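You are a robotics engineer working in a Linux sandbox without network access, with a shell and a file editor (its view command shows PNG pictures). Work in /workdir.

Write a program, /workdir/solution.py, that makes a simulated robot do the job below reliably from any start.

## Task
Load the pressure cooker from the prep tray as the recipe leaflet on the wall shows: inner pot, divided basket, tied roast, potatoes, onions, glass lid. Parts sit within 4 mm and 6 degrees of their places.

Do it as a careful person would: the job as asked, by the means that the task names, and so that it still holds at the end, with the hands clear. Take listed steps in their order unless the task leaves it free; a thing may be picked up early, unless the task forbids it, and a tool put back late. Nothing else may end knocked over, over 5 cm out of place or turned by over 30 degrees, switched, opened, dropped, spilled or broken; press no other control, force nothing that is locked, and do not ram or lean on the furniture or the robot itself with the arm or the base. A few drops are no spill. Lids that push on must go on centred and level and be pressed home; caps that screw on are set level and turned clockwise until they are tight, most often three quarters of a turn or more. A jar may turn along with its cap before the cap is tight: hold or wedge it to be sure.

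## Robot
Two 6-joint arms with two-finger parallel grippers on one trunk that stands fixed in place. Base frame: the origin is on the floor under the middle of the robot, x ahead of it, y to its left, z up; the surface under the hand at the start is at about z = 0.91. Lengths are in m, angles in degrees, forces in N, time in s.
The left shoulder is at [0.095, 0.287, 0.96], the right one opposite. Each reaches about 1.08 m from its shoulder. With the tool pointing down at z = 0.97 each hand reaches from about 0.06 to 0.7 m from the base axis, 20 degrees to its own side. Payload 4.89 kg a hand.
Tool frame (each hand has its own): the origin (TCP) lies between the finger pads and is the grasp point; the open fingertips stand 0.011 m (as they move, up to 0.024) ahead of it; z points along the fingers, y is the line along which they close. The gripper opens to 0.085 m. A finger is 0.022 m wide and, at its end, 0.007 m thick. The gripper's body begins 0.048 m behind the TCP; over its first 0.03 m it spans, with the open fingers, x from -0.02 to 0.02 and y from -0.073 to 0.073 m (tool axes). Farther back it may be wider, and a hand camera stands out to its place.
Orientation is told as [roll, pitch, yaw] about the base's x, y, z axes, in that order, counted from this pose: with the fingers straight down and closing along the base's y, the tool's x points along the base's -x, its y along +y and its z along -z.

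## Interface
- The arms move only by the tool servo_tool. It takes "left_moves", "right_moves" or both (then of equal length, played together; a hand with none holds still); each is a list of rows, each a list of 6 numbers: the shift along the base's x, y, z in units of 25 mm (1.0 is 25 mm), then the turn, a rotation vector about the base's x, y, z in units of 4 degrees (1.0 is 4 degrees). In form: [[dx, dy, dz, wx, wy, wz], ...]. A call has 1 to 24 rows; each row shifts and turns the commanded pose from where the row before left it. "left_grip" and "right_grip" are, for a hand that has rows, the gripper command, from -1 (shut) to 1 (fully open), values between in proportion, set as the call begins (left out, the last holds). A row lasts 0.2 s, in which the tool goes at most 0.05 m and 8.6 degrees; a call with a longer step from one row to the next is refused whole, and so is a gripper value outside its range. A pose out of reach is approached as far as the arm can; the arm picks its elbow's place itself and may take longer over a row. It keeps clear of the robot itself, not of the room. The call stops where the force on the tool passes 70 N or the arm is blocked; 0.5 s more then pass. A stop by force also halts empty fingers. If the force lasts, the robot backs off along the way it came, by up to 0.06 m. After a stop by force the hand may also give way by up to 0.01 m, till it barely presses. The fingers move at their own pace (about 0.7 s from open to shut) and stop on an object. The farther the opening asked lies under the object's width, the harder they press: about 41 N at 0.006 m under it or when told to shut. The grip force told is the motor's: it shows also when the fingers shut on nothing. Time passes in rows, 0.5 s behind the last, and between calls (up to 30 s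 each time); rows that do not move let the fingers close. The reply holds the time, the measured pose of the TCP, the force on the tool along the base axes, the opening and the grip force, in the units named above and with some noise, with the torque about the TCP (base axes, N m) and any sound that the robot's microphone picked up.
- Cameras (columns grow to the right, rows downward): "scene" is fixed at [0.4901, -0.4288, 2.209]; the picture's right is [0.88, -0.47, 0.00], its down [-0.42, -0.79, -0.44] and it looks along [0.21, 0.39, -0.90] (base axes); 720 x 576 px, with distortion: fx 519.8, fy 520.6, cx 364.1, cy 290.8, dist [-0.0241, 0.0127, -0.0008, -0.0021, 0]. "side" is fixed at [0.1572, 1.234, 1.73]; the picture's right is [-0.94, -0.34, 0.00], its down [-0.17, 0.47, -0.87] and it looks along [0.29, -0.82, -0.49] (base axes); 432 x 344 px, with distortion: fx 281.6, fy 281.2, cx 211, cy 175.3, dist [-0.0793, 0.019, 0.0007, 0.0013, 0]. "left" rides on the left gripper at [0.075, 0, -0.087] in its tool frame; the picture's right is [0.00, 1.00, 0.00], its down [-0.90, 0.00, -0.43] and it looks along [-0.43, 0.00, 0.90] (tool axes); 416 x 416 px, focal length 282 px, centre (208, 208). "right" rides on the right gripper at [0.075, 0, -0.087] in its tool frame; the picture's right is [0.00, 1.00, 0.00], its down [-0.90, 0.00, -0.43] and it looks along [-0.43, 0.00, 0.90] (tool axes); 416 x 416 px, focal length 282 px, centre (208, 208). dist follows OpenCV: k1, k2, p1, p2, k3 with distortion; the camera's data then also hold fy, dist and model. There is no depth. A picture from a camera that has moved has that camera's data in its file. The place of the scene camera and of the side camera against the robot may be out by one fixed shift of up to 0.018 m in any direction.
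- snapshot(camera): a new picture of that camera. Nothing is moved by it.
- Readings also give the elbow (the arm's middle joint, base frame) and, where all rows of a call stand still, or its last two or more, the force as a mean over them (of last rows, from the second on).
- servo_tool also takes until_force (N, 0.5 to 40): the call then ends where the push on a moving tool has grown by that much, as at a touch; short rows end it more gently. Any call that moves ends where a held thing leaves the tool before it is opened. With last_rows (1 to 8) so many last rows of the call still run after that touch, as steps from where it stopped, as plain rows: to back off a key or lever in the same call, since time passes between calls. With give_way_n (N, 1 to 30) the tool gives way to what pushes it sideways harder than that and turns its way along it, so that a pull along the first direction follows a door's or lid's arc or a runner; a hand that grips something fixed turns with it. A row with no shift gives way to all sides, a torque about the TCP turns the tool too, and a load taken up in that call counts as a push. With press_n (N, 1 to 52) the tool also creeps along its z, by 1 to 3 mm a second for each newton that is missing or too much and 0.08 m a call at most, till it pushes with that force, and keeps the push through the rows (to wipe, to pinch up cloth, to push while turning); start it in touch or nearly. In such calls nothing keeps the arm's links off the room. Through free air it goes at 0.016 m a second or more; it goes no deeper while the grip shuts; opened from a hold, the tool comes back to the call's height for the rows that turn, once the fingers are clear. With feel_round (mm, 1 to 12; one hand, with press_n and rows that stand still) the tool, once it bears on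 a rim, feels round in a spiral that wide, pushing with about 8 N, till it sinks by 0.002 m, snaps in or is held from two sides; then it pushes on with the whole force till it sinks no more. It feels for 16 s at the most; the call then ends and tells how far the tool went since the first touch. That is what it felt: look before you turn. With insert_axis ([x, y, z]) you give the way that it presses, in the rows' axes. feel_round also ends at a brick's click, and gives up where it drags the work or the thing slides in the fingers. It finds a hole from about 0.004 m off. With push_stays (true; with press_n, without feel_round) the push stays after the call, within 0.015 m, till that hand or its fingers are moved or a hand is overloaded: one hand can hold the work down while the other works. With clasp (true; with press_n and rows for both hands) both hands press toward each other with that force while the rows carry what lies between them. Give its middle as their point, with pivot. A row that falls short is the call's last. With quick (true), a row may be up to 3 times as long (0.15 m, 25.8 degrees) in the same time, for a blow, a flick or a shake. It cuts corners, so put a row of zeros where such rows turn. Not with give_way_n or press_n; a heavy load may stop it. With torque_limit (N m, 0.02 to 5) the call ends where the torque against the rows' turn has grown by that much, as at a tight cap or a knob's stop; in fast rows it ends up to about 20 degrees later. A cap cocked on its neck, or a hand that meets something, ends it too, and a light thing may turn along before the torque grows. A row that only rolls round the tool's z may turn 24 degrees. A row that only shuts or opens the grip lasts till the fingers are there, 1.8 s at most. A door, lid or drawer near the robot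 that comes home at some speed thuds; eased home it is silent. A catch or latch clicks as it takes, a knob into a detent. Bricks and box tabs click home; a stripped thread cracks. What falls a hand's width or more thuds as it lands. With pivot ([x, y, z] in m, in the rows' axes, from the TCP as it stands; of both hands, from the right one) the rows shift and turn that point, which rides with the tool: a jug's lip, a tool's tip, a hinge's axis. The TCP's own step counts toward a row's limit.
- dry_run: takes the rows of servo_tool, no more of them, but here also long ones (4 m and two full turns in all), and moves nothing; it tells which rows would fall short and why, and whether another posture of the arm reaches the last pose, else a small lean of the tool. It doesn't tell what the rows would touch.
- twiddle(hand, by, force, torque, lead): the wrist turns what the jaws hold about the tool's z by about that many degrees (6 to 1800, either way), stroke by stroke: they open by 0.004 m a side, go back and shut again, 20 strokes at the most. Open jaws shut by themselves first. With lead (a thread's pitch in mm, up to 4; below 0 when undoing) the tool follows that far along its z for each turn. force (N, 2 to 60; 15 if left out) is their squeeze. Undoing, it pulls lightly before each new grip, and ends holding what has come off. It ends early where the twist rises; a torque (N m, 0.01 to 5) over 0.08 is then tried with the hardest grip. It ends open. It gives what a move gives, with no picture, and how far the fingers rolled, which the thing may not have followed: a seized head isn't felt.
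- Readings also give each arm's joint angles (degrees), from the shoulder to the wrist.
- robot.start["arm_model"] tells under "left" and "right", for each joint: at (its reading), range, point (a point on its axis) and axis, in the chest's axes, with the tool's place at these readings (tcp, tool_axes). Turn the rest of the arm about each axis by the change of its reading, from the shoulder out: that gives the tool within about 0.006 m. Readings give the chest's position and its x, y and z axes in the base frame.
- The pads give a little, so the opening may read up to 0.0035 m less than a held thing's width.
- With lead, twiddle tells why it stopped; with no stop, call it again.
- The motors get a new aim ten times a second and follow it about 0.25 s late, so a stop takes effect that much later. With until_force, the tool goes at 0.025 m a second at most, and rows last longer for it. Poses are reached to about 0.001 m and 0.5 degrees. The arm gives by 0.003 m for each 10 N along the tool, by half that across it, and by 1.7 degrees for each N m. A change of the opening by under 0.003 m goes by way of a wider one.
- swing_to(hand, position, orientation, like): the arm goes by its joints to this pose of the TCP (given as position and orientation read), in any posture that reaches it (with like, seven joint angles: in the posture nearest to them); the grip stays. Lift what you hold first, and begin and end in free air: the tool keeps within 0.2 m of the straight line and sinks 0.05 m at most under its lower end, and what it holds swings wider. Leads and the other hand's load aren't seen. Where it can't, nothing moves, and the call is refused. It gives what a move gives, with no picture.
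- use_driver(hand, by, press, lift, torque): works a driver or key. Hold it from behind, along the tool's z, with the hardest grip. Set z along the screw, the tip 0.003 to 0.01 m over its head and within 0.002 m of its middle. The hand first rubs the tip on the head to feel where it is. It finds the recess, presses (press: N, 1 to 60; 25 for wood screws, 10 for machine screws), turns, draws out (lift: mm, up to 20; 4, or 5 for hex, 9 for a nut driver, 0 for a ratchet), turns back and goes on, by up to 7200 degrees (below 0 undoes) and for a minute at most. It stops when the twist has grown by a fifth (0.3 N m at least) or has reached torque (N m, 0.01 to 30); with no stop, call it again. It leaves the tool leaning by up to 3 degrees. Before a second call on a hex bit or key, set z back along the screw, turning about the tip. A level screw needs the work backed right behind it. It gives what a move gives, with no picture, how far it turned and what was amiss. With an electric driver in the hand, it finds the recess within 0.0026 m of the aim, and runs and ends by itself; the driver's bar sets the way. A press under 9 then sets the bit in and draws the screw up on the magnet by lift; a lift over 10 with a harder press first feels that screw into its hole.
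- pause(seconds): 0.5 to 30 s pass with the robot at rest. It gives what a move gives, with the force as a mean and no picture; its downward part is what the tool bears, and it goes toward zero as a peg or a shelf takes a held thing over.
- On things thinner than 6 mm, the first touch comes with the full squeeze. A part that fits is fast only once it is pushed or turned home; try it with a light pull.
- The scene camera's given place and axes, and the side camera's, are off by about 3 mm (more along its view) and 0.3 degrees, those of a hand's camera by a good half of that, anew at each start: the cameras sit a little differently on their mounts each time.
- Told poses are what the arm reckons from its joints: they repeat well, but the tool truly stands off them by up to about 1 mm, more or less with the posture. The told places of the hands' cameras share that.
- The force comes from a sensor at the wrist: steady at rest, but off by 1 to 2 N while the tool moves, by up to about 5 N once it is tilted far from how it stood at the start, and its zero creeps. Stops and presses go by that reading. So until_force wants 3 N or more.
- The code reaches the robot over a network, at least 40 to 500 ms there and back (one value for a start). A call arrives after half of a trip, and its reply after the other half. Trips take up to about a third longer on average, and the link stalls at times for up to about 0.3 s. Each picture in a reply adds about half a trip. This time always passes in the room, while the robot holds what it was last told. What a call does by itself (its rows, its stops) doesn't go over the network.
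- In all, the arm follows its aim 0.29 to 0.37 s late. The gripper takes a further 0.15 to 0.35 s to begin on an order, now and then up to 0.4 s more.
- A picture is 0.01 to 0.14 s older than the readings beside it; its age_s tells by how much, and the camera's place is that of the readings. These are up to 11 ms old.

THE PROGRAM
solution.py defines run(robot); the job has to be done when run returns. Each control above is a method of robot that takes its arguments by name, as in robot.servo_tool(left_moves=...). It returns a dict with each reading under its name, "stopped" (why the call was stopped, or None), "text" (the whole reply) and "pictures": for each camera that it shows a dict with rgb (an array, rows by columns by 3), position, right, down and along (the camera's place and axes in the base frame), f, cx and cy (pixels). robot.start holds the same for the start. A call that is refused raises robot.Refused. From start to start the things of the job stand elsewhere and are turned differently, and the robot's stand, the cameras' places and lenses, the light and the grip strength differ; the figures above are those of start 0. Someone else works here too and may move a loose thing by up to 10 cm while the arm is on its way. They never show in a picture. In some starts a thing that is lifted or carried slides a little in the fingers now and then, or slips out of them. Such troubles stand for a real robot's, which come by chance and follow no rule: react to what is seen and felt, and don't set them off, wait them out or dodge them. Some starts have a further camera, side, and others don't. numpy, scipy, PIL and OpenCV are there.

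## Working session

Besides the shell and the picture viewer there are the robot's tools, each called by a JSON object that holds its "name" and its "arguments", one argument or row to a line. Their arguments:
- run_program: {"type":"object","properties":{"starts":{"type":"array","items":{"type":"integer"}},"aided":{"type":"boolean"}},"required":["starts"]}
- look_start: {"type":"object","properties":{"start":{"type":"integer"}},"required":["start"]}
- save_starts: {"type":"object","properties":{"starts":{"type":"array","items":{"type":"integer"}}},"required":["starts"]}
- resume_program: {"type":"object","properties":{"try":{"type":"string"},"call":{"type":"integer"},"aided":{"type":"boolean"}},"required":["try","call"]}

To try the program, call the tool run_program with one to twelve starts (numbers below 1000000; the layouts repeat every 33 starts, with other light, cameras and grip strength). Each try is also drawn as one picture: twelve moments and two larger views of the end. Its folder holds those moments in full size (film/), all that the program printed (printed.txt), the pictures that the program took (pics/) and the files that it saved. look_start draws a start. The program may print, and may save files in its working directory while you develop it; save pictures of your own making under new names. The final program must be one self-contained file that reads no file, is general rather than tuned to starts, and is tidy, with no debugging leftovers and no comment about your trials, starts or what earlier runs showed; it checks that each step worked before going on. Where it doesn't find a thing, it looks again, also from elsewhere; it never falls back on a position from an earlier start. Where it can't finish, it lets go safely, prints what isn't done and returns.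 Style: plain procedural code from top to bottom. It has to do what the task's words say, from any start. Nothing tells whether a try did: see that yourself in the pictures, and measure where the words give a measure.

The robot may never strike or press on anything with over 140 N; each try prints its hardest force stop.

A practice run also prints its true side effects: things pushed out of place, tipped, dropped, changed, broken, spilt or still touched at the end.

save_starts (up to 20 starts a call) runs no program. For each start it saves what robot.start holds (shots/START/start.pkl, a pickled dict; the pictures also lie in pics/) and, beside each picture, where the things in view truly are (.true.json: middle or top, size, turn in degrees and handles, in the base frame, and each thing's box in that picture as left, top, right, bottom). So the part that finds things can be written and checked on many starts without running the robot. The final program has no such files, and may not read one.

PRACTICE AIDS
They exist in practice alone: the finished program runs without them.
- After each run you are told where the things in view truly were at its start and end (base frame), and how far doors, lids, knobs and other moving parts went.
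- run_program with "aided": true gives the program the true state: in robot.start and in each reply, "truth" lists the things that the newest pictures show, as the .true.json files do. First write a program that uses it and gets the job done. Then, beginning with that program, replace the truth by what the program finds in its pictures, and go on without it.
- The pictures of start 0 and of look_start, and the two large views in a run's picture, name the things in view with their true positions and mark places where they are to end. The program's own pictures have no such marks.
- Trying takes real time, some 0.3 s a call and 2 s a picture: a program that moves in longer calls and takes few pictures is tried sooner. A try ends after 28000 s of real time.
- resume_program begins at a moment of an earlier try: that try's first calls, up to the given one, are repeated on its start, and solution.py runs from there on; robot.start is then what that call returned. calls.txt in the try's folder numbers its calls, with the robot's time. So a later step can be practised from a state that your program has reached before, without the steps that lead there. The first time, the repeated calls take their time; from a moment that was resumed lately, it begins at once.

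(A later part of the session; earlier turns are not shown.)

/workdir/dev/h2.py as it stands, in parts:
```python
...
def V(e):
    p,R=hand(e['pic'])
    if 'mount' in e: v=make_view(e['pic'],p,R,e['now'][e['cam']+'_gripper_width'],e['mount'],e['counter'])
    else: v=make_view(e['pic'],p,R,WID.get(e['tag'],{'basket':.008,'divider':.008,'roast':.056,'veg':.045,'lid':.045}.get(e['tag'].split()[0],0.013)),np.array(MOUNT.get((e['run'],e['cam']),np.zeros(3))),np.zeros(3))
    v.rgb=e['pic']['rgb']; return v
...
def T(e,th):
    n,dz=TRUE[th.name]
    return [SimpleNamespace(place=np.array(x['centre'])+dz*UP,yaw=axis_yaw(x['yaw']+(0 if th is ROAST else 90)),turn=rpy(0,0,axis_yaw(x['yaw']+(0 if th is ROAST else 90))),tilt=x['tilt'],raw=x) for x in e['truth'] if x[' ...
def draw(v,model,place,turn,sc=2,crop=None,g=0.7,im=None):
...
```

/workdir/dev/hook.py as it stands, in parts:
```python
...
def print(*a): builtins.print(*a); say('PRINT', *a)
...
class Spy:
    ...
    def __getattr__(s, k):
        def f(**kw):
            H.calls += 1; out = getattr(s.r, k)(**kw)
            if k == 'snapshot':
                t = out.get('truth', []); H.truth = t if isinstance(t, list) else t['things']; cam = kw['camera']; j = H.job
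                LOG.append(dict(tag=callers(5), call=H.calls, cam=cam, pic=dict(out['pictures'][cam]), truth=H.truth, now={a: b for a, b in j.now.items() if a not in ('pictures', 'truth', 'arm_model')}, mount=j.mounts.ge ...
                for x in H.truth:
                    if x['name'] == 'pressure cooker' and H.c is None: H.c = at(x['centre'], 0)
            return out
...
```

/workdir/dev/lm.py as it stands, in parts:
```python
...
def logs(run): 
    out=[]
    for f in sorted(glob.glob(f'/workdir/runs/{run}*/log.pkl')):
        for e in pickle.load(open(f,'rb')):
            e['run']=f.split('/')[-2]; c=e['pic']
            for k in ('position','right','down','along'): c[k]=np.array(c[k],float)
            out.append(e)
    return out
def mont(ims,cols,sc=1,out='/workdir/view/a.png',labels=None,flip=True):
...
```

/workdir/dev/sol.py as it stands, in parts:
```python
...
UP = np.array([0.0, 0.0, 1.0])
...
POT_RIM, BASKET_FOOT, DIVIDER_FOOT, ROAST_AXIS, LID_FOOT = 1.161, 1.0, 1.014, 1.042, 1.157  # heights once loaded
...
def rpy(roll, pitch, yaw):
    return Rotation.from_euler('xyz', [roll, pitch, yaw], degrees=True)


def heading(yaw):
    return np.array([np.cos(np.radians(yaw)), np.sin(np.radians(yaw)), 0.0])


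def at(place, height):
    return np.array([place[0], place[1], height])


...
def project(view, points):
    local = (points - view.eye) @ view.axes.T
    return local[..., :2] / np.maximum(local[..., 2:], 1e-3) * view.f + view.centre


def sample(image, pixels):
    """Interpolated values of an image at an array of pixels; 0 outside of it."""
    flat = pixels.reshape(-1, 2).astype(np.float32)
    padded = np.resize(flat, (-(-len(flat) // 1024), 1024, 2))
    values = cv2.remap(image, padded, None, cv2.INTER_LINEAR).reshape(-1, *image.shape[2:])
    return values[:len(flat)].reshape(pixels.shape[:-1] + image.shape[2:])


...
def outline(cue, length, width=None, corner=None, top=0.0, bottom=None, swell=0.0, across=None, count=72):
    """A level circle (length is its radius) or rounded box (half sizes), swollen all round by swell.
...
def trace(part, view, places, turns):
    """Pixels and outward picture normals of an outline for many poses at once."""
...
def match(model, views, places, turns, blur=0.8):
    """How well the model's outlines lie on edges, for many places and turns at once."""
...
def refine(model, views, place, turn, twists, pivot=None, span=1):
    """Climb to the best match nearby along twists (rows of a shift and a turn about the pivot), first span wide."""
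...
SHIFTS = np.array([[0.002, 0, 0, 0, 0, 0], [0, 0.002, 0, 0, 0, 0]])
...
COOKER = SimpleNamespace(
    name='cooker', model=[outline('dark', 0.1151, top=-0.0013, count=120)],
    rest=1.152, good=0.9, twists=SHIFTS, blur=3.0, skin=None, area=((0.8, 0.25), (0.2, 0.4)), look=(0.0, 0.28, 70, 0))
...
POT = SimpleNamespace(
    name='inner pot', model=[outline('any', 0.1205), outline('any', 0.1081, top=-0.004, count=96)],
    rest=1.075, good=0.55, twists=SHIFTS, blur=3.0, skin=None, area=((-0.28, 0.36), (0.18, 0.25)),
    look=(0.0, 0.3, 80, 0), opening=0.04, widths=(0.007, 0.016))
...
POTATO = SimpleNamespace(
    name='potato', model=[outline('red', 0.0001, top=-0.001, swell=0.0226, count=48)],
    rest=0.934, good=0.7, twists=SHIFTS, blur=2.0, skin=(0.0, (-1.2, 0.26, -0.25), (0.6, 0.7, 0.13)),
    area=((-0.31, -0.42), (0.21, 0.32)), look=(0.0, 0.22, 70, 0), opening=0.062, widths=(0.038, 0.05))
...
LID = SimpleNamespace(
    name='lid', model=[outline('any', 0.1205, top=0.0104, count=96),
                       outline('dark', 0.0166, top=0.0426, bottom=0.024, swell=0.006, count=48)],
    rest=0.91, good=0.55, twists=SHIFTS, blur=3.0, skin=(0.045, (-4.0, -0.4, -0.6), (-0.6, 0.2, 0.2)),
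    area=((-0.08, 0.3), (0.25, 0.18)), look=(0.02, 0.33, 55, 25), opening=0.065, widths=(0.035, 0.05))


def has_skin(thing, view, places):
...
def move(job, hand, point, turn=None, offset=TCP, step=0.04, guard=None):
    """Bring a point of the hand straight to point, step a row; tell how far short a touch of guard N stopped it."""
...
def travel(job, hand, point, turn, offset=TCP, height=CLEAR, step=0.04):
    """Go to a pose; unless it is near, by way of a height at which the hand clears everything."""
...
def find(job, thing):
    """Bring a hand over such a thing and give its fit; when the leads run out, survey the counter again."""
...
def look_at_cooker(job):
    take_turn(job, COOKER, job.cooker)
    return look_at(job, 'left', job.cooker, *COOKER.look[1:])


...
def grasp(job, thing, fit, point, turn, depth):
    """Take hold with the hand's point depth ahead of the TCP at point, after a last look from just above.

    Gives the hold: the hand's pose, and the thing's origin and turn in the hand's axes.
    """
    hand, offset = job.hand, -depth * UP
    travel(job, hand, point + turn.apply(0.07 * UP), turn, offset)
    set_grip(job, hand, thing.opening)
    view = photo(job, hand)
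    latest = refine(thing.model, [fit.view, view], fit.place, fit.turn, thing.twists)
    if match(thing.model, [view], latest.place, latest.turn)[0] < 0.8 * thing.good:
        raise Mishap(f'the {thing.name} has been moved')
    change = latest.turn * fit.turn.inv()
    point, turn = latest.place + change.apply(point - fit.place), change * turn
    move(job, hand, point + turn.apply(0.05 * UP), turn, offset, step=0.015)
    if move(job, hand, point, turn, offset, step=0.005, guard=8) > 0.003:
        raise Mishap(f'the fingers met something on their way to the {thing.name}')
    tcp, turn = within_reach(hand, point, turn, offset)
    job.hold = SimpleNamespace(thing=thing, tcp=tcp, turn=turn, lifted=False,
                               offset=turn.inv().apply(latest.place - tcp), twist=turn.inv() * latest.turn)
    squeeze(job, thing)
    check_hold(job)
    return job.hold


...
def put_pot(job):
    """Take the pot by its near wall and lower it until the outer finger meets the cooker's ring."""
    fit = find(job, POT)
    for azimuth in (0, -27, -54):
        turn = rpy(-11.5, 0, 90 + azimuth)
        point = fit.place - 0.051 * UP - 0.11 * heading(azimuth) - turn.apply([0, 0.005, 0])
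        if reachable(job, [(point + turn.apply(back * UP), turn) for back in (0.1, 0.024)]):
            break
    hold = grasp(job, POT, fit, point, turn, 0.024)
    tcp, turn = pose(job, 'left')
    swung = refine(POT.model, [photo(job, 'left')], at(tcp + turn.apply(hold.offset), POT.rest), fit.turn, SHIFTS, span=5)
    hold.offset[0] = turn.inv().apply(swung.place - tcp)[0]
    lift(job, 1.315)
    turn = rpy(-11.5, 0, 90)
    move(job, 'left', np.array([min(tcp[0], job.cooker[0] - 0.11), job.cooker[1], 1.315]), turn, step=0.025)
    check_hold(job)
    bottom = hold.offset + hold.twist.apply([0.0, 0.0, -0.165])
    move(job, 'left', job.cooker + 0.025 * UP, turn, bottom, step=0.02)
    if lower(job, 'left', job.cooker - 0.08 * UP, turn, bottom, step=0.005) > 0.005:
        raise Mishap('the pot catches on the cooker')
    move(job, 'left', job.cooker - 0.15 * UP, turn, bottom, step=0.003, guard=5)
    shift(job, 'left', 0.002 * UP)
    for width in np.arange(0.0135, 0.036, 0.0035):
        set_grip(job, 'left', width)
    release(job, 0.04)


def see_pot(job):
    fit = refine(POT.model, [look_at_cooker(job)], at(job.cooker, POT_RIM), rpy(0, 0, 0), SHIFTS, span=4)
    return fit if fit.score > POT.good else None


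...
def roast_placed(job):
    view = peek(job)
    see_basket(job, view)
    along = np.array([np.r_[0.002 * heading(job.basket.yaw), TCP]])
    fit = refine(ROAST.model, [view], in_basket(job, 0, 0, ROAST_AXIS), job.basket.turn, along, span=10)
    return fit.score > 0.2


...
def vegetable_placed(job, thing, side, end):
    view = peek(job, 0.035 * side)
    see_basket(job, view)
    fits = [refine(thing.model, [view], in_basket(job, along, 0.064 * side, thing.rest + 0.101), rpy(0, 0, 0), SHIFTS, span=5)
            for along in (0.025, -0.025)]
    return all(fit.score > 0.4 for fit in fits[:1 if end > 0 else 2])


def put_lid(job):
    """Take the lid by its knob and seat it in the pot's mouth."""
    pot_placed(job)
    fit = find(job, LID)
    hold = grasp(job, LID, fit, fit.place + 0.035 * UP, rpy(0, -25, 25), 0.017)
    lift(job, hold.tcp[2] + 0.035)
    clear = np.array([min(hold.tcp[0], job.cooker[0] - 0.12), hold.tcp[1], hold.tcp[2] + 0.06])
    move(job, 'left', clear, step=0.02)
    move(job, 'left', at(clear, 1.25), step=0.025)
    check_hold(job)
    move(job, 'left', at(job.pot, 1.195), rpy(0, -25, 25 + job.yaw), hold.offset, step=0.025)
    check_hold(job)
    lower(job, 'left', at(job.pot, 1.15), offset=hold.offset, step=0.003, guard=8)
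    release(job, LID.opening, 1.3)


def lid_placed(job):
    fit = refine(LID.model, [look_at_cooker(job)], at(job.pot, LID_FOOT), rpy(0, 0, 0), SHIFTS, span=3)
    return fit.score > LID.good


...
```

```bash
cd /workdir/dev && python3 - <<'E'
s=open('sol.py').read()
s=s.replace("return fit if fit.score > POT.good else None","return fit if fit.score > 0.9 else None")
s=s.replace("    return fit.score > 0.2\n","    return fit.score > 0.18\n")
s=s.replace("fit.score > 0.4 for fit in fits","fit.score > (0.3 if thing is POTATO else 0.47) for fit in fits")
s=s.replace("refine(LID.model, [look_at_cooker(job)]","refine(LID.model[1:], [look_at_cooker(job)]")
open('sol.py','w').write(s)
E
cat > t15.py <<'E'
from h2 import *
E=logs('011'); R={}; ims=[]
for run in sorted({e['run'] for e in E}):
    F=[e for e in E if e['run']==run]; c=T([e for e in F if e['tag']=='cooker'][0],COOKER)[0].place
    for e in F:
        tag=e['tag']
        if tag in('cooker','pot placed','lid placed'):
            v=V(e); R.setdefault('knob in '+tag,[]).append(refine(LID.model[1:],[v],at(c,LID_FOOT),rpy(0,0,0),SHIFTS,span=3).score)
            if tag=='pot placed' and refine(POT.model,[v],at(c,POT_RIM),rpy(0,0,0),SHIFTS,span=4).score<1: print(run,e['call'],T(e,POT)[0].raw,c)
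        if tag in('lid','lid pre'):
            v=V(e); t=T(e,LID)[0]; out=[]
            for r,z,rad in ((0.087,0.022,0.006),(0.087,0.022,0.004)):
                a=np.arange(-180,180,1.); P=np.array([t.place+r*heading(x)+z*UP for x in a]); s=match([outline('any',rad,count=24)],[v],P,rpy(0,0,0)); k=s.argmax()
                out.append((a[k]-t.raw['yaw'],round(s[k],2),round(s[abs(a-a[k])>10].max(),2)))
            print(run,tag,np.array(out).tolist())
            if len(ims)<8:
                u=project(v,t.place+0.087*heading(t.raw['yaw'])+0.022*UP).astype(int); im=draw(v,[outline('any',0.006,count=12)],t.place+0.087*heading(t.raw['yaw'])+0.022*UP,rpy(0,0,0),4,160); ims.append(im)
for k,v in sorted(R.items()): print(k,len(v),np.percentile(v,[0,10,50,90,100]).round(2).tolist())
mont(ims,8)
E
python3 t15.py; cat sol.py hook.py > ../solution.py
```

```text
011_start10 lid [[-5.0, 0.22, 0.13], [23.0, 0.28, 0.14]]
011_start10 lid pre [[154.0, 0.23, 0.21], [134.0, 0.18, 0.16]]
011_start13 lid [[-6.0, 0.27, 0.13], [-5.0, 0.37, 0.22]]
011_start13 lid pre [[-6.0, 0.23, 0.19], [-4.0, 0.33, 0.18]]
011_start17 lid [[-4.0, 0.4, 0.12], [-2.0, 0.38, 0.17]]
011_start17 lid pre [[-4.0, 0.23, 0.19], [-3.0, 0.37, 0.19]]
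011_start21 lid [[-5.0, 0.3, 0.12], [-7.0, 0.2, 0.15]]
011_start21 lid pre [[105.0, 0.32, 0.24], [134.0, 0.18, 0.15]]
011_start27 lid [[-4.0, 0.3, 0.15], [-6.0, 0.35, 0.15]]
011_start27 lid pre [[142.0, 0.19, 0.17], [142.0, 0.14, 0.14]]
011_start3 lid [[-5.0, 0.23, 0.13], [-5.0, 0.4, 0.21]]
011_start3 lid pre [[-5.0, 0.19, 0.18], [-4.0, 0.23, 0.18]]
011_start31 lid [[-6.0, 0.32, 0.12], [-5.0, 0.35, 0.15]]
011_start31 lid pre [[105.0, 0.28, 0.22], [-5.0, 0.45, 0.2]]
011_start4 lid [[-5.0, 0.36, 0.14], [23.0, 0.21, 0.21]]
011_start4 lid pre [[-5.0, 0.22, 0.16], [48.0, 0.17, 0.16]]
011_start6 lid [[-5.0, 0.32, 0.13], [-3.0, 0.46, 0.15]]
011_start6 lid pre [[104.0, 0.29, 0.22], [-68.0, 0.23, 0.15]]
011_start8 39 {'name': 'inner pot', 'centre': [0.5, 0.073, 1.093], 'size': [0.242, 0.242, 0.165], 'yaw': -85.0, 'tilt': 43, 'foot_top_z': [0.929, 1.256]} [0.8 0.1 1.2]
011_start8 46 {'name': 'inner pot', 'centre': [0.5, 0.073, 1.093], 'size': [0.242, 0.242, 0.165], 'yaw': -85.0, 'tilt': 43, 'foot_top_z': [0.929, 1.256]} [0.8 0.1 1.2]
011_start8 53 {'name': 'inner pot', 'centre': [0.5, 0.073, 1.093], 'size': [0.242, 0.242, 0.165], 'yaw': -85.0, 'tilt': 43, 'foot_top_z': [0.929, 1.256]} [0.8 0.1 1.2]
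knob in cooker 12 [0.14, 0.15, 0.32, 0.45, 0.46]
knob in lid placed 9 [0.95, 0.95, 1.0, 1.1, 1.15]
knob in pot placed 33 [0.12, 0.21, 0.28, 0.38, 0.48]
```

View /workdir/view/a.png

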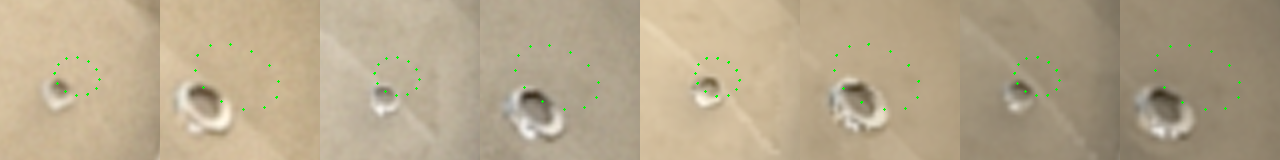

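{"name": "run_program", "arguments": {
  "starts": [0,3,6,21],
  "aided": true
}}

```text
start 0: the program ran to its end; ended at 164 s after 60 calls; force stops 0; side effects: none; picture: runs/014_start0/film.png
truly, at the start (base frame, m): inner pot middle [0.426, 0.654, 0.992], turned -82.0 degrees; roasting basket middle [0.394, 0.347, 0.979], turned 97.0 degrees; basket divider middle [0.404, 0.161, 0.955], turned -90.0 degrees; basket divider middle [0.404, 0.116, 0.955], turned -90.0 degrees; tied roast middle [0.403, 0.043, 0.942], turned 2.0 degrees; red potato middle [0.358, -0.041, 0.935], turned -90.0 degrees; white onion middle [0.448, -0.042, 0.936], turned -90.0 degrees; red potato middle [0.358, -0.109, 0.935], turned -40.0 degrees; white onion middle [0.434, -0.257, 0.932], turned -104.0 degrees; glass lid middle [0.704, 0.606, 0.935], turned -90.0 degrees; minus key middle [0.56, 0.359, 1.068], slid to -0.0 (shut 0.0, open 0.002); plus key middle [0.557, 0.272, 1.068], slid to -0.0 (shut 0.0, open 0.002); rice key middle [0.56, 0.351, 1.022], slid to -0.0 (shut 0.0, open 0.002); meat key middle [0.558, 0.316, 1.022], slid to -0.0 (shut 0.0, open 0.002); steam key middle [0.557, 0.28, 1.022], slid to -0.0 (shut 0.0, open 0.002); sear key middle [0.56, 0.351, 0.993], slid to -0.0 (shut 0.0, open 0.002)
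truly, at the end (base frame, m): inner pot middle [0.426, 0.654, 0.992], turned -82.0 degrees; roasting basket middle [0.394, 0.347, 0.979], turned 97.0 degrees; basket divider middle [0.404, 0.161, 0.955], turned -90.0 degrees; basket divider middle [0.404, 0.116, 0.955], turned -90.0 degrees; tied roast middle [0.403, 0.043, 0.942], turned 2.0 degrees; red potato middle [0.358, -0.041, 0.935], turned -90.0 degrees; white onion middle [0.448, -0.042, 0.936], turned -90.0 degrees; red potato middle [0.358, -0.109, 0.935], turned -40.0 degrees; white onion middle [0.434, -0.257, 0.932], turned -104.0 degrees; glass lid middle [0.704, 0.606, 0.935], turned -90.0 degrees
truly, parts that move: minus key slides from 0 (shut) to 2 (open) mm: -0 at the start, -0 to -0 on the way, -0 at the end; plus key slides from 0 (shut) to 2 (open) mm: -0 at the start, -0 to -0 on the way, -0 at the end; rice key slides from 0 (shut) to 2 (open) mm: -0 at the start, -0 to -0 on the way, -0 at the end; meat key slides from 0 (shut) to 2 (open) mm: -0 at the start, -0 to -0 on the way, -0 at the end; steam key slides from 0 (shut) to 2 (open) mm: -0 at the start, -0 to -0 on the way, -0 at the end; sear key slides from 0 (shut) to 2 (open) mm: -0 at the start, -0 to -0 on the way, -0 at the end; box near outer flap turns from 0 (shut) to 150 (open) degrees: 6.4 at the start, 6.4 to 6.4 on the way, 6.4 at the end; box front inner flap turns from 0 (shut) to 150 (open) degrees: -0 at the start, -0 to -0 on the way, -0 at the end
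inner pot: the inner pot has been moved
inner pot: the inner pot has been moved
inner pot: the inner pot has been moved
inner pot: the inner pot has been moved
inner pot: the inner pot has been moved
Not done: inner pot, basket, left divider, right divider, roast, first potato, second potato, first onion, second onion, lid

start 3: the program ran to its end; ended at 152 s after 61 calls; force stops 0; side effects: none; picture: runs/014_start3/film.png
truly, at the start (base frame, m): inner pot middle [0.48, 0.415, 0.992], turned -82.0 degrees; roasting basket middle [0.418, 0.085, 0.979], turned 24.0 degrees; basket divider middle [0.45, -0.063, 0.955], turned -90.0 degrees; basket divider middle [0.45, -0.108, 0.955], turned -90.0 degrees; tied roast middle [0.45, -0.181, 0.942], turned 2.0 degrees; red potato middle [0.405, -0.266, 0.935], turned -90.0 degrees; white onion middle [0.495, -0.265, 0.936], turned -90.0 degrees; red potato middle [0.524, -0.476, 0.931], turned -32.0 degrees; white onion middle [0.496, -0.333, 0.936], turned -20.0 degrees; glass lid middle [0.754, 0.356, 0.935], turned -90.0 degrees; minus key middle [0.61, 0.109, 1.068], slid to -0.0 (shut 0.0, open 0.002); plus key middle [0.607, 0.022, 1.068], slid to -0.0 (shut 0.0, open 0.002); rice key middle [0.61, 0.101, 1.022], slid to -0.0 (shut 0.0, open 0.002); meat key middle [0.608, 0.066, 1.022], slid to -0.0 (shut 0.0, open 0.002); steam key middle [0.607, 0.03, 1.022], slid to -0.0 (shut 0.0, open 0.002); sear key middle [0.61, 0.101, 0.993], slid to -0.0 (shut 0.0, open 0.002)
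truly, at the end (base frame, m): inner pot middle [0.48, 0.415, 0.992], turned -82.0 degrees; roasting basket middle [0.418, 0.085, 0.979], turned 24.0 degrees; basket divider middle [0.45, -0.063, 0.955], turned -90.0 degrees; basket divider middle [0.45, -0.108, 0.955], turned -90.0 degrees; tied roast middle [0.45, -0.181, 0.942], turned 2.0 degrees; red potato middle [0.405, -0.266, 0.935], turned -90.0 degrees; white onion middle [0.495, -0.265, 0.936], turned -90.0 degrees; red potato middle [0.524, -0.476, 0.931], turned -32.0 degrees; white onion middle [0.496, -0.333, 0.936], turned -20.0 degrees; glass lid middle [0.754, 0.356, 0.935], turned -90.0 degrees; box front inner flap middle [0.788, 0.688, 1.255], turned to -0.0 degrees (shut 0.0, open 150.0); box near outer flap middle [0.84, 0.555, 1.27], turned to 6.4 degrees (shut 0.0, open 150.0)
truly, parts that move: minus key slides from 0 (shut) to 2 (open) mm: -0 at the start, -0 to -0 on the way, -0 at the end; plus key slides from 0 (shut) to 2 (open) mm: -0 at the start, -0 to -0 on the way, -0 at the end; rice key slides from 0 (shut) to 2 (open) mm: -0 at the start, -0 to -0 on the way, -0 at the end; meat key slides from 0 (shut) to 2 (open) mm: -0 at the start, -0 to -0 on the way, -0 at the end; steam key slides from 0 (shut) to 2 (open) mm: -0 at the start, -0 to -0 on the way, -0 at the end; sear key slides from 0 (shut) to 2 (open) mm: -0 at the start, -0 to -0 on the way, -0 at the end; box front inner flap turns from 0 (shut) to 150 (open) degrees: -0 at the start, -0 to -0 on the way, -0 at the end; box near outer flap turns from 0 (shut) to 150 (open) degrees: 6.4 at the start, 6.4 to 6.4 on the way, 6.4 at the end
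inner pot: the inner pot has been moved
inner pot: the inner pot has been moved
inner pot: the inner pot has been moved
inner pot: the inner pot has been moved
inner pot: the inner pot has been moved
Not done: inner pot, basket, left divider, right divider, roast, first potato, second potato, first onion, second onion, lid

start 6: the program ran to its end; ended at 140 s after 61 calls; force stops 0; side effects: none; picture: runs/014_start6/film.png
truly, at the start (base frame, m): inner pot middle [0.589, 0.668, 0.992], turned -88.0 degrees; roasting basket middle [0.554, 0.394, 0.977], turned -5.0 degrees; basket divider middle [0.556, 0.144, 0.955], turned -91.0 degrees; basket divider middle [0.555, 0.099, 0.955], turned -91.0 degrees; tied roast middle [0.554, 0.026, 0.942], turned 1.0 degrees; red potato middle [0.508, -0.057, 0.935], turned -91.0 degrees; white onion middle [0.598, -0.058, 0.936], turned -91.0 degrees; red potato middle [0.601, -0.276, 0.931], turned -3.0 degrees; white onion middle [0.598, -0.126, 0.936], turned -21.0 degrees; glass lid middle [0.854, 0.606, 0.935], turned -90.0 degrees; minus key middle [0.71, 0.359, 1.068], slid to -0.0 (shut 0.0, open 0.002); plus key middle [0.707, 0.272, 1.068], slid to -0.0 (shut 0.0, open 0.002); meat key middle [0.708, 0.316, 1.022], slid to -0.0 (shut 0.0, open 0.002); rice key middle [0.71, 0.351, 1.022], slid to -0.0 (shut 0.0, open 0.002); steam key middle [0.707, 0.28, 1.022], slid to -0.0 (shut 0.0, open 0.002); slow key middle [0.708, 0.316, 0.993], slid to -0.0 (shut 0.0, open 0.002)
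truly, at the end (base frame, m): inner pot middle [0.589, 0.668, 0.992], turned -88.0 degrees; roasting basket middle [0.554, 0.394, 0.977], turned -5.0 degrees; basket divider middle [0.556, 0.144, 0.955], turned -91.0 degrees; basket divider middle [0.555, 0.099, 0.955], turned -91.0 degrees; tied roast middle [0.554, 0.026, 0.942], turned 1.0 degrees; red potato middle [0.508, -0.057, 0.935], turned -91.0 degrees; white onion middle [0.598, -0.058, 0.936], turned -91.0 degrees; red potato middle [0.601, -0.276, 0.931], turned -3.0 degrees; white onion middle [0.598, -0.126, 0.936], turned -21.0 degrees; glass lid middle [0.854, 0.606, 0.935], turned -90.0 degrees
truly, parts that move: minus key slides from 0 (shut) to 2 (open) mm: -0 at the start, -0 to -0 on the way, -0 at the end; plus key slides from 0 (shut) to 2 (open) mm: -0 at the start, -0 to -0 on the way, -0 at the end; meat key slides from 0 (shut) to 2 (open) mm: -0 at the start, -0 to -0 on the way, -0 at the end; rice key slides from 0 (shut) to 2 (open) mm: -0 at the start, -0 to -0 on the way, -0 at the end; steam key slides from 0 (shut) to 2 (open) mm: -0 at the start, -0 to -0 on the way, -0 at the end; slow key slides from 0 (shut) to 2 (open) mm: -0 at the start, -0 to -0 on the way, -0 at the end; pot sensor slides from 0 (shut) to 4 (open) mm: -0 at the start, -0 to -0 on the way, -0 at the end; box near outer flap turns from 0 (shut) to 150 (open) degrees: 6.4 at the start, 6.4 to 6.4 on the way, 6.4 at the end
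inner pot: the inner pot has been moved
inner pot: the inner pot has been moved
inner pot: the inner pot has been moved
inner pot: the inner pot has been moved
inner pot: the inner pot has been moved
Not done: inner pot, basket, left divider, right divider, roast, first potato, second potato, first onion, second onion, lid

start 21: the program ran to its end; ended at 149 s after 61 calls; force stops 0; side effects: none; picture: runs/014_start21/film.png
truly, at the start (base frame, m): inner pot middle [0.53, 0.465, 0.992], turned -82.0 degrees; roasting basket middle [0.482, 0.218, 0.977], turned -91.0 degrees; basket divider middle [0.515, -0.045, 0.955], turned -90.0 degrees; basket divider middle [0.515, -0.09, 0.955], turned -90.0 degrees; tied roast middle [0.515, -0.163, 0.942], turned 2.0 degrees; red potato middle [0.47, -0.247, 0.935], turned -90.0 degrees; white onion middle [0.56, -0.247, 0.936], turned -90.0 degrees; red potato middle [0.469, -0.426, 0.931], turned -68.0 degrees; white onion middle [0.56, -0.315, 0.936], turned -20.0 degrees; glass lid middle [0.804, 0.406, 0.935], turned -90.0 degrees; minus key middle [0.66, 0.159, 1.068], slid to -0.0 (shut 0.0, open 0.002); plus key middle [0.657, 0.072, 1.068], slid to -0.0 (shut 0.0, open 0.002); prep tray middle [0.515, -0.075, 0.921], turned -90.0 degrees; meat key middle [0.658, 0.116, 1.022], slid to -0.0 (shut 0.0, open 0.002); rice key middle [0.66, 0.151, 1.022], slid to -0.0 (shut 0.0, open 0.002); steam key middle [0.657, 0.08, 1.022], slid to -0.0 (shut 0.0, open 0.002)
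truly, at the end (base frame, m): inner pot middle [0.53, 0.465, 0.992], turned -82.0 degrees; roasting basket middle [0.482, 0.218, 0.977], turned -91.0 degrees; basket divider middle [0.515, -0.045, 0.955], turned -90.0 degrees; basket divider middle [0.515, -0.09, 0.955], turned -90.0 degrees; tied roast middle [0.515, -0.163, 0.942], turned 2.0 degrees; red potato middle [0.47, -0.247, 0.935], turned -90.0 degrees; white onion middle [0.56, -0.247, 0.936], turned -90.0 degrees; red potato middle [0.469, -0.426, 0.931], turned -68.0 degrees; white onion middle [0.56, -0.315, 0.936], turned -20.0 degrees; glass lid middle [0.804, 0.406, 0.935], turned -90.0 degrees
truly, parts that move: minus key slides from 0 (shut) to 2 (open) mm: -0 at the start, -0 to -0 on the way, -0 at the end; plus key slides from 0 (shut) to 2 (open) mm: -0 at the start, -0 to -0 on the way, -0 at the end; meat key slides from 0 (shut) to 2 (open) mm: -0 at the start, -0 to -0 on the way, -0 at the end; rice key slides from 0 (shut) to 2 (open) mm: -0 at the start, -0 to -0 on the way, -0 at the end; steam key slides from 0 (shut) to 2 (open) mm: -0 at the start, -0 to -0 on the way, -0 at the end; slow key slides from 0 (shut) to 2 (open) mm: -0 at the start, -0 to -0 on the way, -0 at the end; box front inner flap turns from 0 (shut) to 150 (open) degrees: -0 at the start, -0 to -0 on the way, -0 at the end; box near outer flap turns from 0 (shut) to 150 (open) degrees: 6.4 at the start, 6.4 to 6.4 on the way, 6.4 at the end
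inner pot: the inner pot has been moved
inner pot: the inner pot has been moved
inner pot: the inner pot has been moved
inner pot: the inner pot has been moved
inner pot: the inner pot has been moved
Not done: inner pot, basket, left divider, right divider, roast, first potato, second potato, first onion, second onion, lid
```

```bash
cd /workdir; head -12 runs/014_start0/notes.txt | cut -c1-400; for s in 3 6 21; do sed -n 1,7p runs/014_start$s/notes.txt | cut -c1-400; done; cd dev; cat > t16.py <<'E'
from h2 import *
ims=[]
for run in ('014_start0','014_start6','013_start0','013_start3'):
    e=[e for e in logs(run) if 'grasp' in e['tag'] or e['tag']=='pot pre'][0]; v=V(e); t=T(e,POT)[0]
    print(run,[match([p],[v],t.place,t.turn)[0].round(2) for p in POT.model],match(POT.model,[v],t.place,t.turn),[sample(v.free,trace(p,v,t.place[None],np.eye(3)[None])[0]).mean() for p in POT.model])
    ims.append(draw(v,POT.model,t.place,t.turn,1))
mont(ims,4,0.75)
E
python3 t16.py
```

```text
#13 survey {'cooker': [[0.71, 0.31]], 'inner pot': [[0.42, 0.65]], 'basket': [[0.39, 0.34]], 'divider': [[0.4, 0.16], [0.4, 0.11], [0.45, 0.03]], 'roast': [[0.4, 0.04]], 'potato': [[0.36, -0.04], [0.36, -0.11]], 'onion': [[0.43, -0.26], [0.45, -0.04]], 'lid': [[0.7, 0.6]]} {'left': '[-1.8,0.8,-3.4]', 'right': '[1.6,-1.0,-3.6]'}
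#13 STEP find the cooker t37
   #15 close left cooker score 1.30 err [-0.6,-2.2,0.0] TRUE [0.0,0.0,1031.0] y-92 t0
#15 STEP inner pot t51
   #17 close left inner pot score 1.04 err [-1.2,-2.2,-0.0] TRUE [-289.0,344.0,992.0] y-82 t0
   #21 grasp<put_pot inner pot score 0.89 last 0.30 err [-0.7,-1.5,-0.0] TRUE [-289.0,344.0,992.0] y-82 t0
PRINT inner pot: the inner pot has been moved
   #21 release release<let_go t66 p[-413.7,342.1,1116.6] o[-11.6, -0.2, 89.9] F[0.5, 0.5, -0.4] w0.0403 g0 
   #26 close left inner pot score 1.06 err [-1.1,-2.3,-0.0] TRUE [-289.0,344.0,992.0] y-82 t0
   #30 grasp<put_pot inner pot score 0.91 last 0.32 err [-0.5,-1.7,-0.0] TRUE [-289.0,344.0,992.0] y-82 t0
PRINT inner pot: the inner pot has been moved
   #30 release release<let_go t88 p[-414.5,341.9,1117.3] o[-11.6, -0.3, 90.1] F[0.7, -0.1, -0.2] w0.0399 g0 
#14 survey {'cooker': [[0.76, 0.06]], 'inner pot': [[0.48, 0.41]], 'basket': [[0.42, 0.08]], 'divider': [[0.45, -0.07], [0.45, -0.11], [0.46, 0.02]], 'roast': [[0.45, -0.18]], 'potato': [[0.4, -0.27], [0.52, -0.48]], 'onion': [[0.49, -0.27], [0.49, -0.34]], 'lid': [[0.75, 0.35]]} {'left': '[1.2,-2.8,-1.2]', 'right': '[-1.0,-0.8,2.4]'}
#14 STEP find the cooker t36
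   #16 close left cooker score 1.63 err [0.1,-0.7,0.0] TRUE [0.0,0.0,1031.0] y-92 t0
#16 STEP inner pot t52
   #18 close left inner pot score 1.21 err [-0.5,-1.2,-0.0] TRUE [-285.0,355.0,992.0] y-82 t0
   #22 grasp<put_pot inner pot score 1.10 last 0.39 err [-0.3,-1.2,-0.0] TRUE [-285.0,355.0,992.0] y-82 t0
PRINT inner pot: the inner pot has been moved
#14 survey {'cooker': [[0.86, 0.31]], 'inner pot': [[0.59, 0.67]], 'basket': [[0.55, 0.39]], 'divider': [[0.55, 0.14], [0.55, 0.1]], 'roast': [[0.55, 0.03]], 'potato': [[0.51, -0.06], [0.6, -0.28]], 'onion': [[0.6, -0.06], [0.6, -0.13], [0.7, -0.18]], 'lid': [[0.85, 0.61]]} {'left': '[-1.4,0.6,-0.4]', 'right': '[1.8,-1.0,-4.0]'}
#14 STEP find the cooker t34
   #16 close left cooker score 1.51 err [-0.7,-0.1,0.0] TRUE [0.0,0.0,1031.0] y-92 t0
#16 STEP inner pot t49
   #18 close left inner pot score 1.14 err [-1.5,-1.1,-0.0] TRUE [-276.0,358.0,992.0] y-88 t0
   #22 grasp<put_pot inner pot score 1.00 last 0.31 err [-1.5,-1.0,-0.0] TRUE [-276.0,358.0,992.0] y-88 t0
PRINT inner pot: the inner pot has been moved
#14 survey {'cooker': [[0.81, 0.11]], 'inner pot': [[0.53, 0.47]], 'basket': [[0.48, 0.22]], 'divider': [[0.51, -0.09], [0.51, -0.04]], 'roast': [[0.51, -0.16]], 'potato': [[0.47, -0.25], [0.47, -0.43]], 'onion': [[0.56, -0.25], [0.56, -0.32]], 'lid': [[0.8, 0.41]]} {'left': '[-0.8,1.8,-4.4]', 'right': '[-2.4,0.0,0.8]'}
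#14 STEP find the cooker t36
   #16 close left cooker score 1.32 err [-0.1,1.1,0.0] TRUE [0.0,0.0,1031.0] y-92 t0
#16 STEP inner pot t52
   #18 close left inner pot score 0.97 err [-0.9,0.5,-0.0] TRUE [-285.0,355.0,992.0] y-82 t0
   #22 grasp<put_pot inner pot score 0.92 last 0.42 err [-1.0,-0.1,-0.0] TRUE [-285.0,355.0,992.0] y-82 t0
PRINT inner pot: the inner pot has been movedTraceback (most recent call last):
  File "/workdir/dev/t16.py", line 4, in <module>
    e=[e for e in logs(run) if 'grasp' in e['tag'] or e['tag']=='pot pre'][0]; v=V(e); t=T(e,POT)[0]
      ~~~~~~~~~~~~~~~~~~~~~~~~~~~~~~~~~~~~~~~~~~~~~~~~~~~~~~~~~~~~~~~~~~~~^^^
IndexError: list index out of range
```

View /workdir/view/a.png

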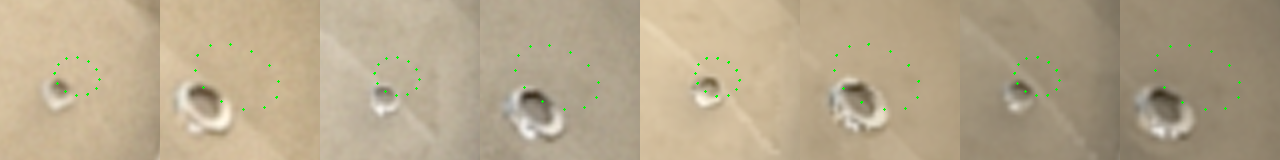

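```bash
cd /workdir/dev; sed -i 's/        def f(\*\*kw):/        def _f(**kw):/; s/^        return f$/        return _f/' hook.py; cat > t17.py <<'E'
from h2 import *
E=logs('011'); D=[]
for run in sorted({e['run'] for e in E}):
    F=[e for e in E if e['run']==run and e['tag'] in('lid','lid pre')]
    if F: D.append(([V(e) for e in F],T(F[0],LID)[0]))
G=np.array([[x,y,z] for x in np.arange(-0.012,0.008,.001) for y in np.arange(-0.096,-0.078,.001) for z in np.arange(0.008,0.03,.001)])
for name,m in (('any35',[outline('any',0.0035,count=24)]),('dark2',[outline('dark',0.002,count=24)]),('dark25',[outline('dark',0.0025,count=24)]),('light4',[outline('light',0.004,count=24)]),('both',[outline('dark',0.0022,count=24),outline('any',0.004,count=24)])):
    S=sum(match(m,vs,t.place+G,rpy(0,0,0)) for vs,t in D)/len(D); g=G[S.argmax()]; print(name,g*1000,S.max().round(2),end=' ')
    a=np.arange(-180,180,1.); out=[]
    for vs,t in D:
        P=t.place+Rotation.from_rotvec(np.outer(a,UP),degrees=True).apply(g); s=match(m,vs[:1],P,rpy(0,0,0)); k=s.argmax(); out.append((a[k],round(s[k],2),round(s[abs(a-a[k])>10].max(),2)))
    print(np.array(out).tolist())
E
python3 t17.py
```

```text
any35 [ -2. -85.  17.] 0.46 [[0.0, 0.59, 0.15], [-1.0, 0.61, 0.16], [1.0, 0.67, 0.13], [0.0, 0.72, 0.16], [1.0, 0.61, 0.17], [0.0, 0.55, 0.16], [-4.0, 0.38, 0.16], [0.0, 0.77, 0.17], [0.0, 0.65, 0.17]]
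dark2 [ -2. -85.  18.] 0.81 [[0.0, 0.93, 0.19], [-1.0, 1.17, 0.27], [1.0, 1.17, 0.21], [0.0, 1.03, 0.18], [1.0, 0.89, 0.21], [-1.0, 1.06, 0.21], [-1.0, 0.78, 0.26], [0.0, 1.04, 0.19], [0.0, 1.21, 0.24]]
dark25 [ -1. -85.  16.] 0.82 [[0.0, 0.98, 0.25], [-1.0, 1.16, 0.21], [1.0, 1.15, 0.3], [0.0, 1.1, 0.24], [1.0, 1.02, 0.26], [0.0, 1.04, 0.16], [-1.0, 0.73, 0.25], [0.0, 1.14, 0.21], [0.0, 1.19, 0.2]]
light4 [ -8. -86.  19.] 0.29 [[31.0, 0.34, 0.26], [-1.0, 0.36, 0.22], [1.0, 0.38, 0.17], [-1.0, 0.41, 0.27], [1.0, 0.47, 0.21], [0.0, 0.38, 0.19], [-1.0, 0.34, 0.22], [0.0, 0.51, 0.27], [0.0, 0.54, 0.18]]
both [ -1. -85.  16.] 0.58 [[0.0, 0.74, 0.14], [-1.0, 0.8, 0.15], [1.0, 0.81, 0.11], [0.0, 0.83, 0.11], [1.0, 0.73, 0.12], [0.0, 0.72, 0.11], [-1.0, 0.54, 0.17], [0.0, 0.83, 0.12], [0.0, 0.82, 0.11]]
```

```bash
cd /workdir/dev && python3 - <<'E'
s=open('sol.py').read()
s=s.replace('''    travel(job, hand, point + turn.apply(0.07 * UP), turn, offset)
''','''    travel(job, hand, point + turn.apply((0.125 if thing is POT else 0.07) * UP), turn, offset)
''')
s=s.replace('''    move(job, hand, point + turn.apply(0.05 * UP), turn, offset, step=0.015)
''','''    move(job, hand, point + turn.apply((0.075 if thing is POT else 0.05) * UP), turn, offset, step=0.015)
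''')
s=s.replace('''opening=0.065, widths=(0.035, 0.05))
''','''opening=0.065, widths=(0.035, 0.05))
VENT = [outline('dark', 0.0022, top=0.017, count=24)]
''')
s=s.replace('''    fit = find(job, LID)
''','''    fit = find(job, LID)
    spins = np.arange(-40, 41)
    scores = match(VENT, [fit.view], [fit.place + 0.085 * heading(job.yaw - 90 - spin) for spin in spins], fit.turn)
    spin = spins[scores.argmax()] if scores.max() > 0.45 else 0
''').replace("rpy(0, -25, 25 + job.yaw), hold.offset","rpy(0, -25, 25 + spin), hold.offset")
s=s.replace("for back in (0.1, 0.024)","for back in (0.15, 0.024)")
open('sol.py','w').write(s)
E
cat sol.py hook.py > ../solution.py
```

```text
(no output)
```

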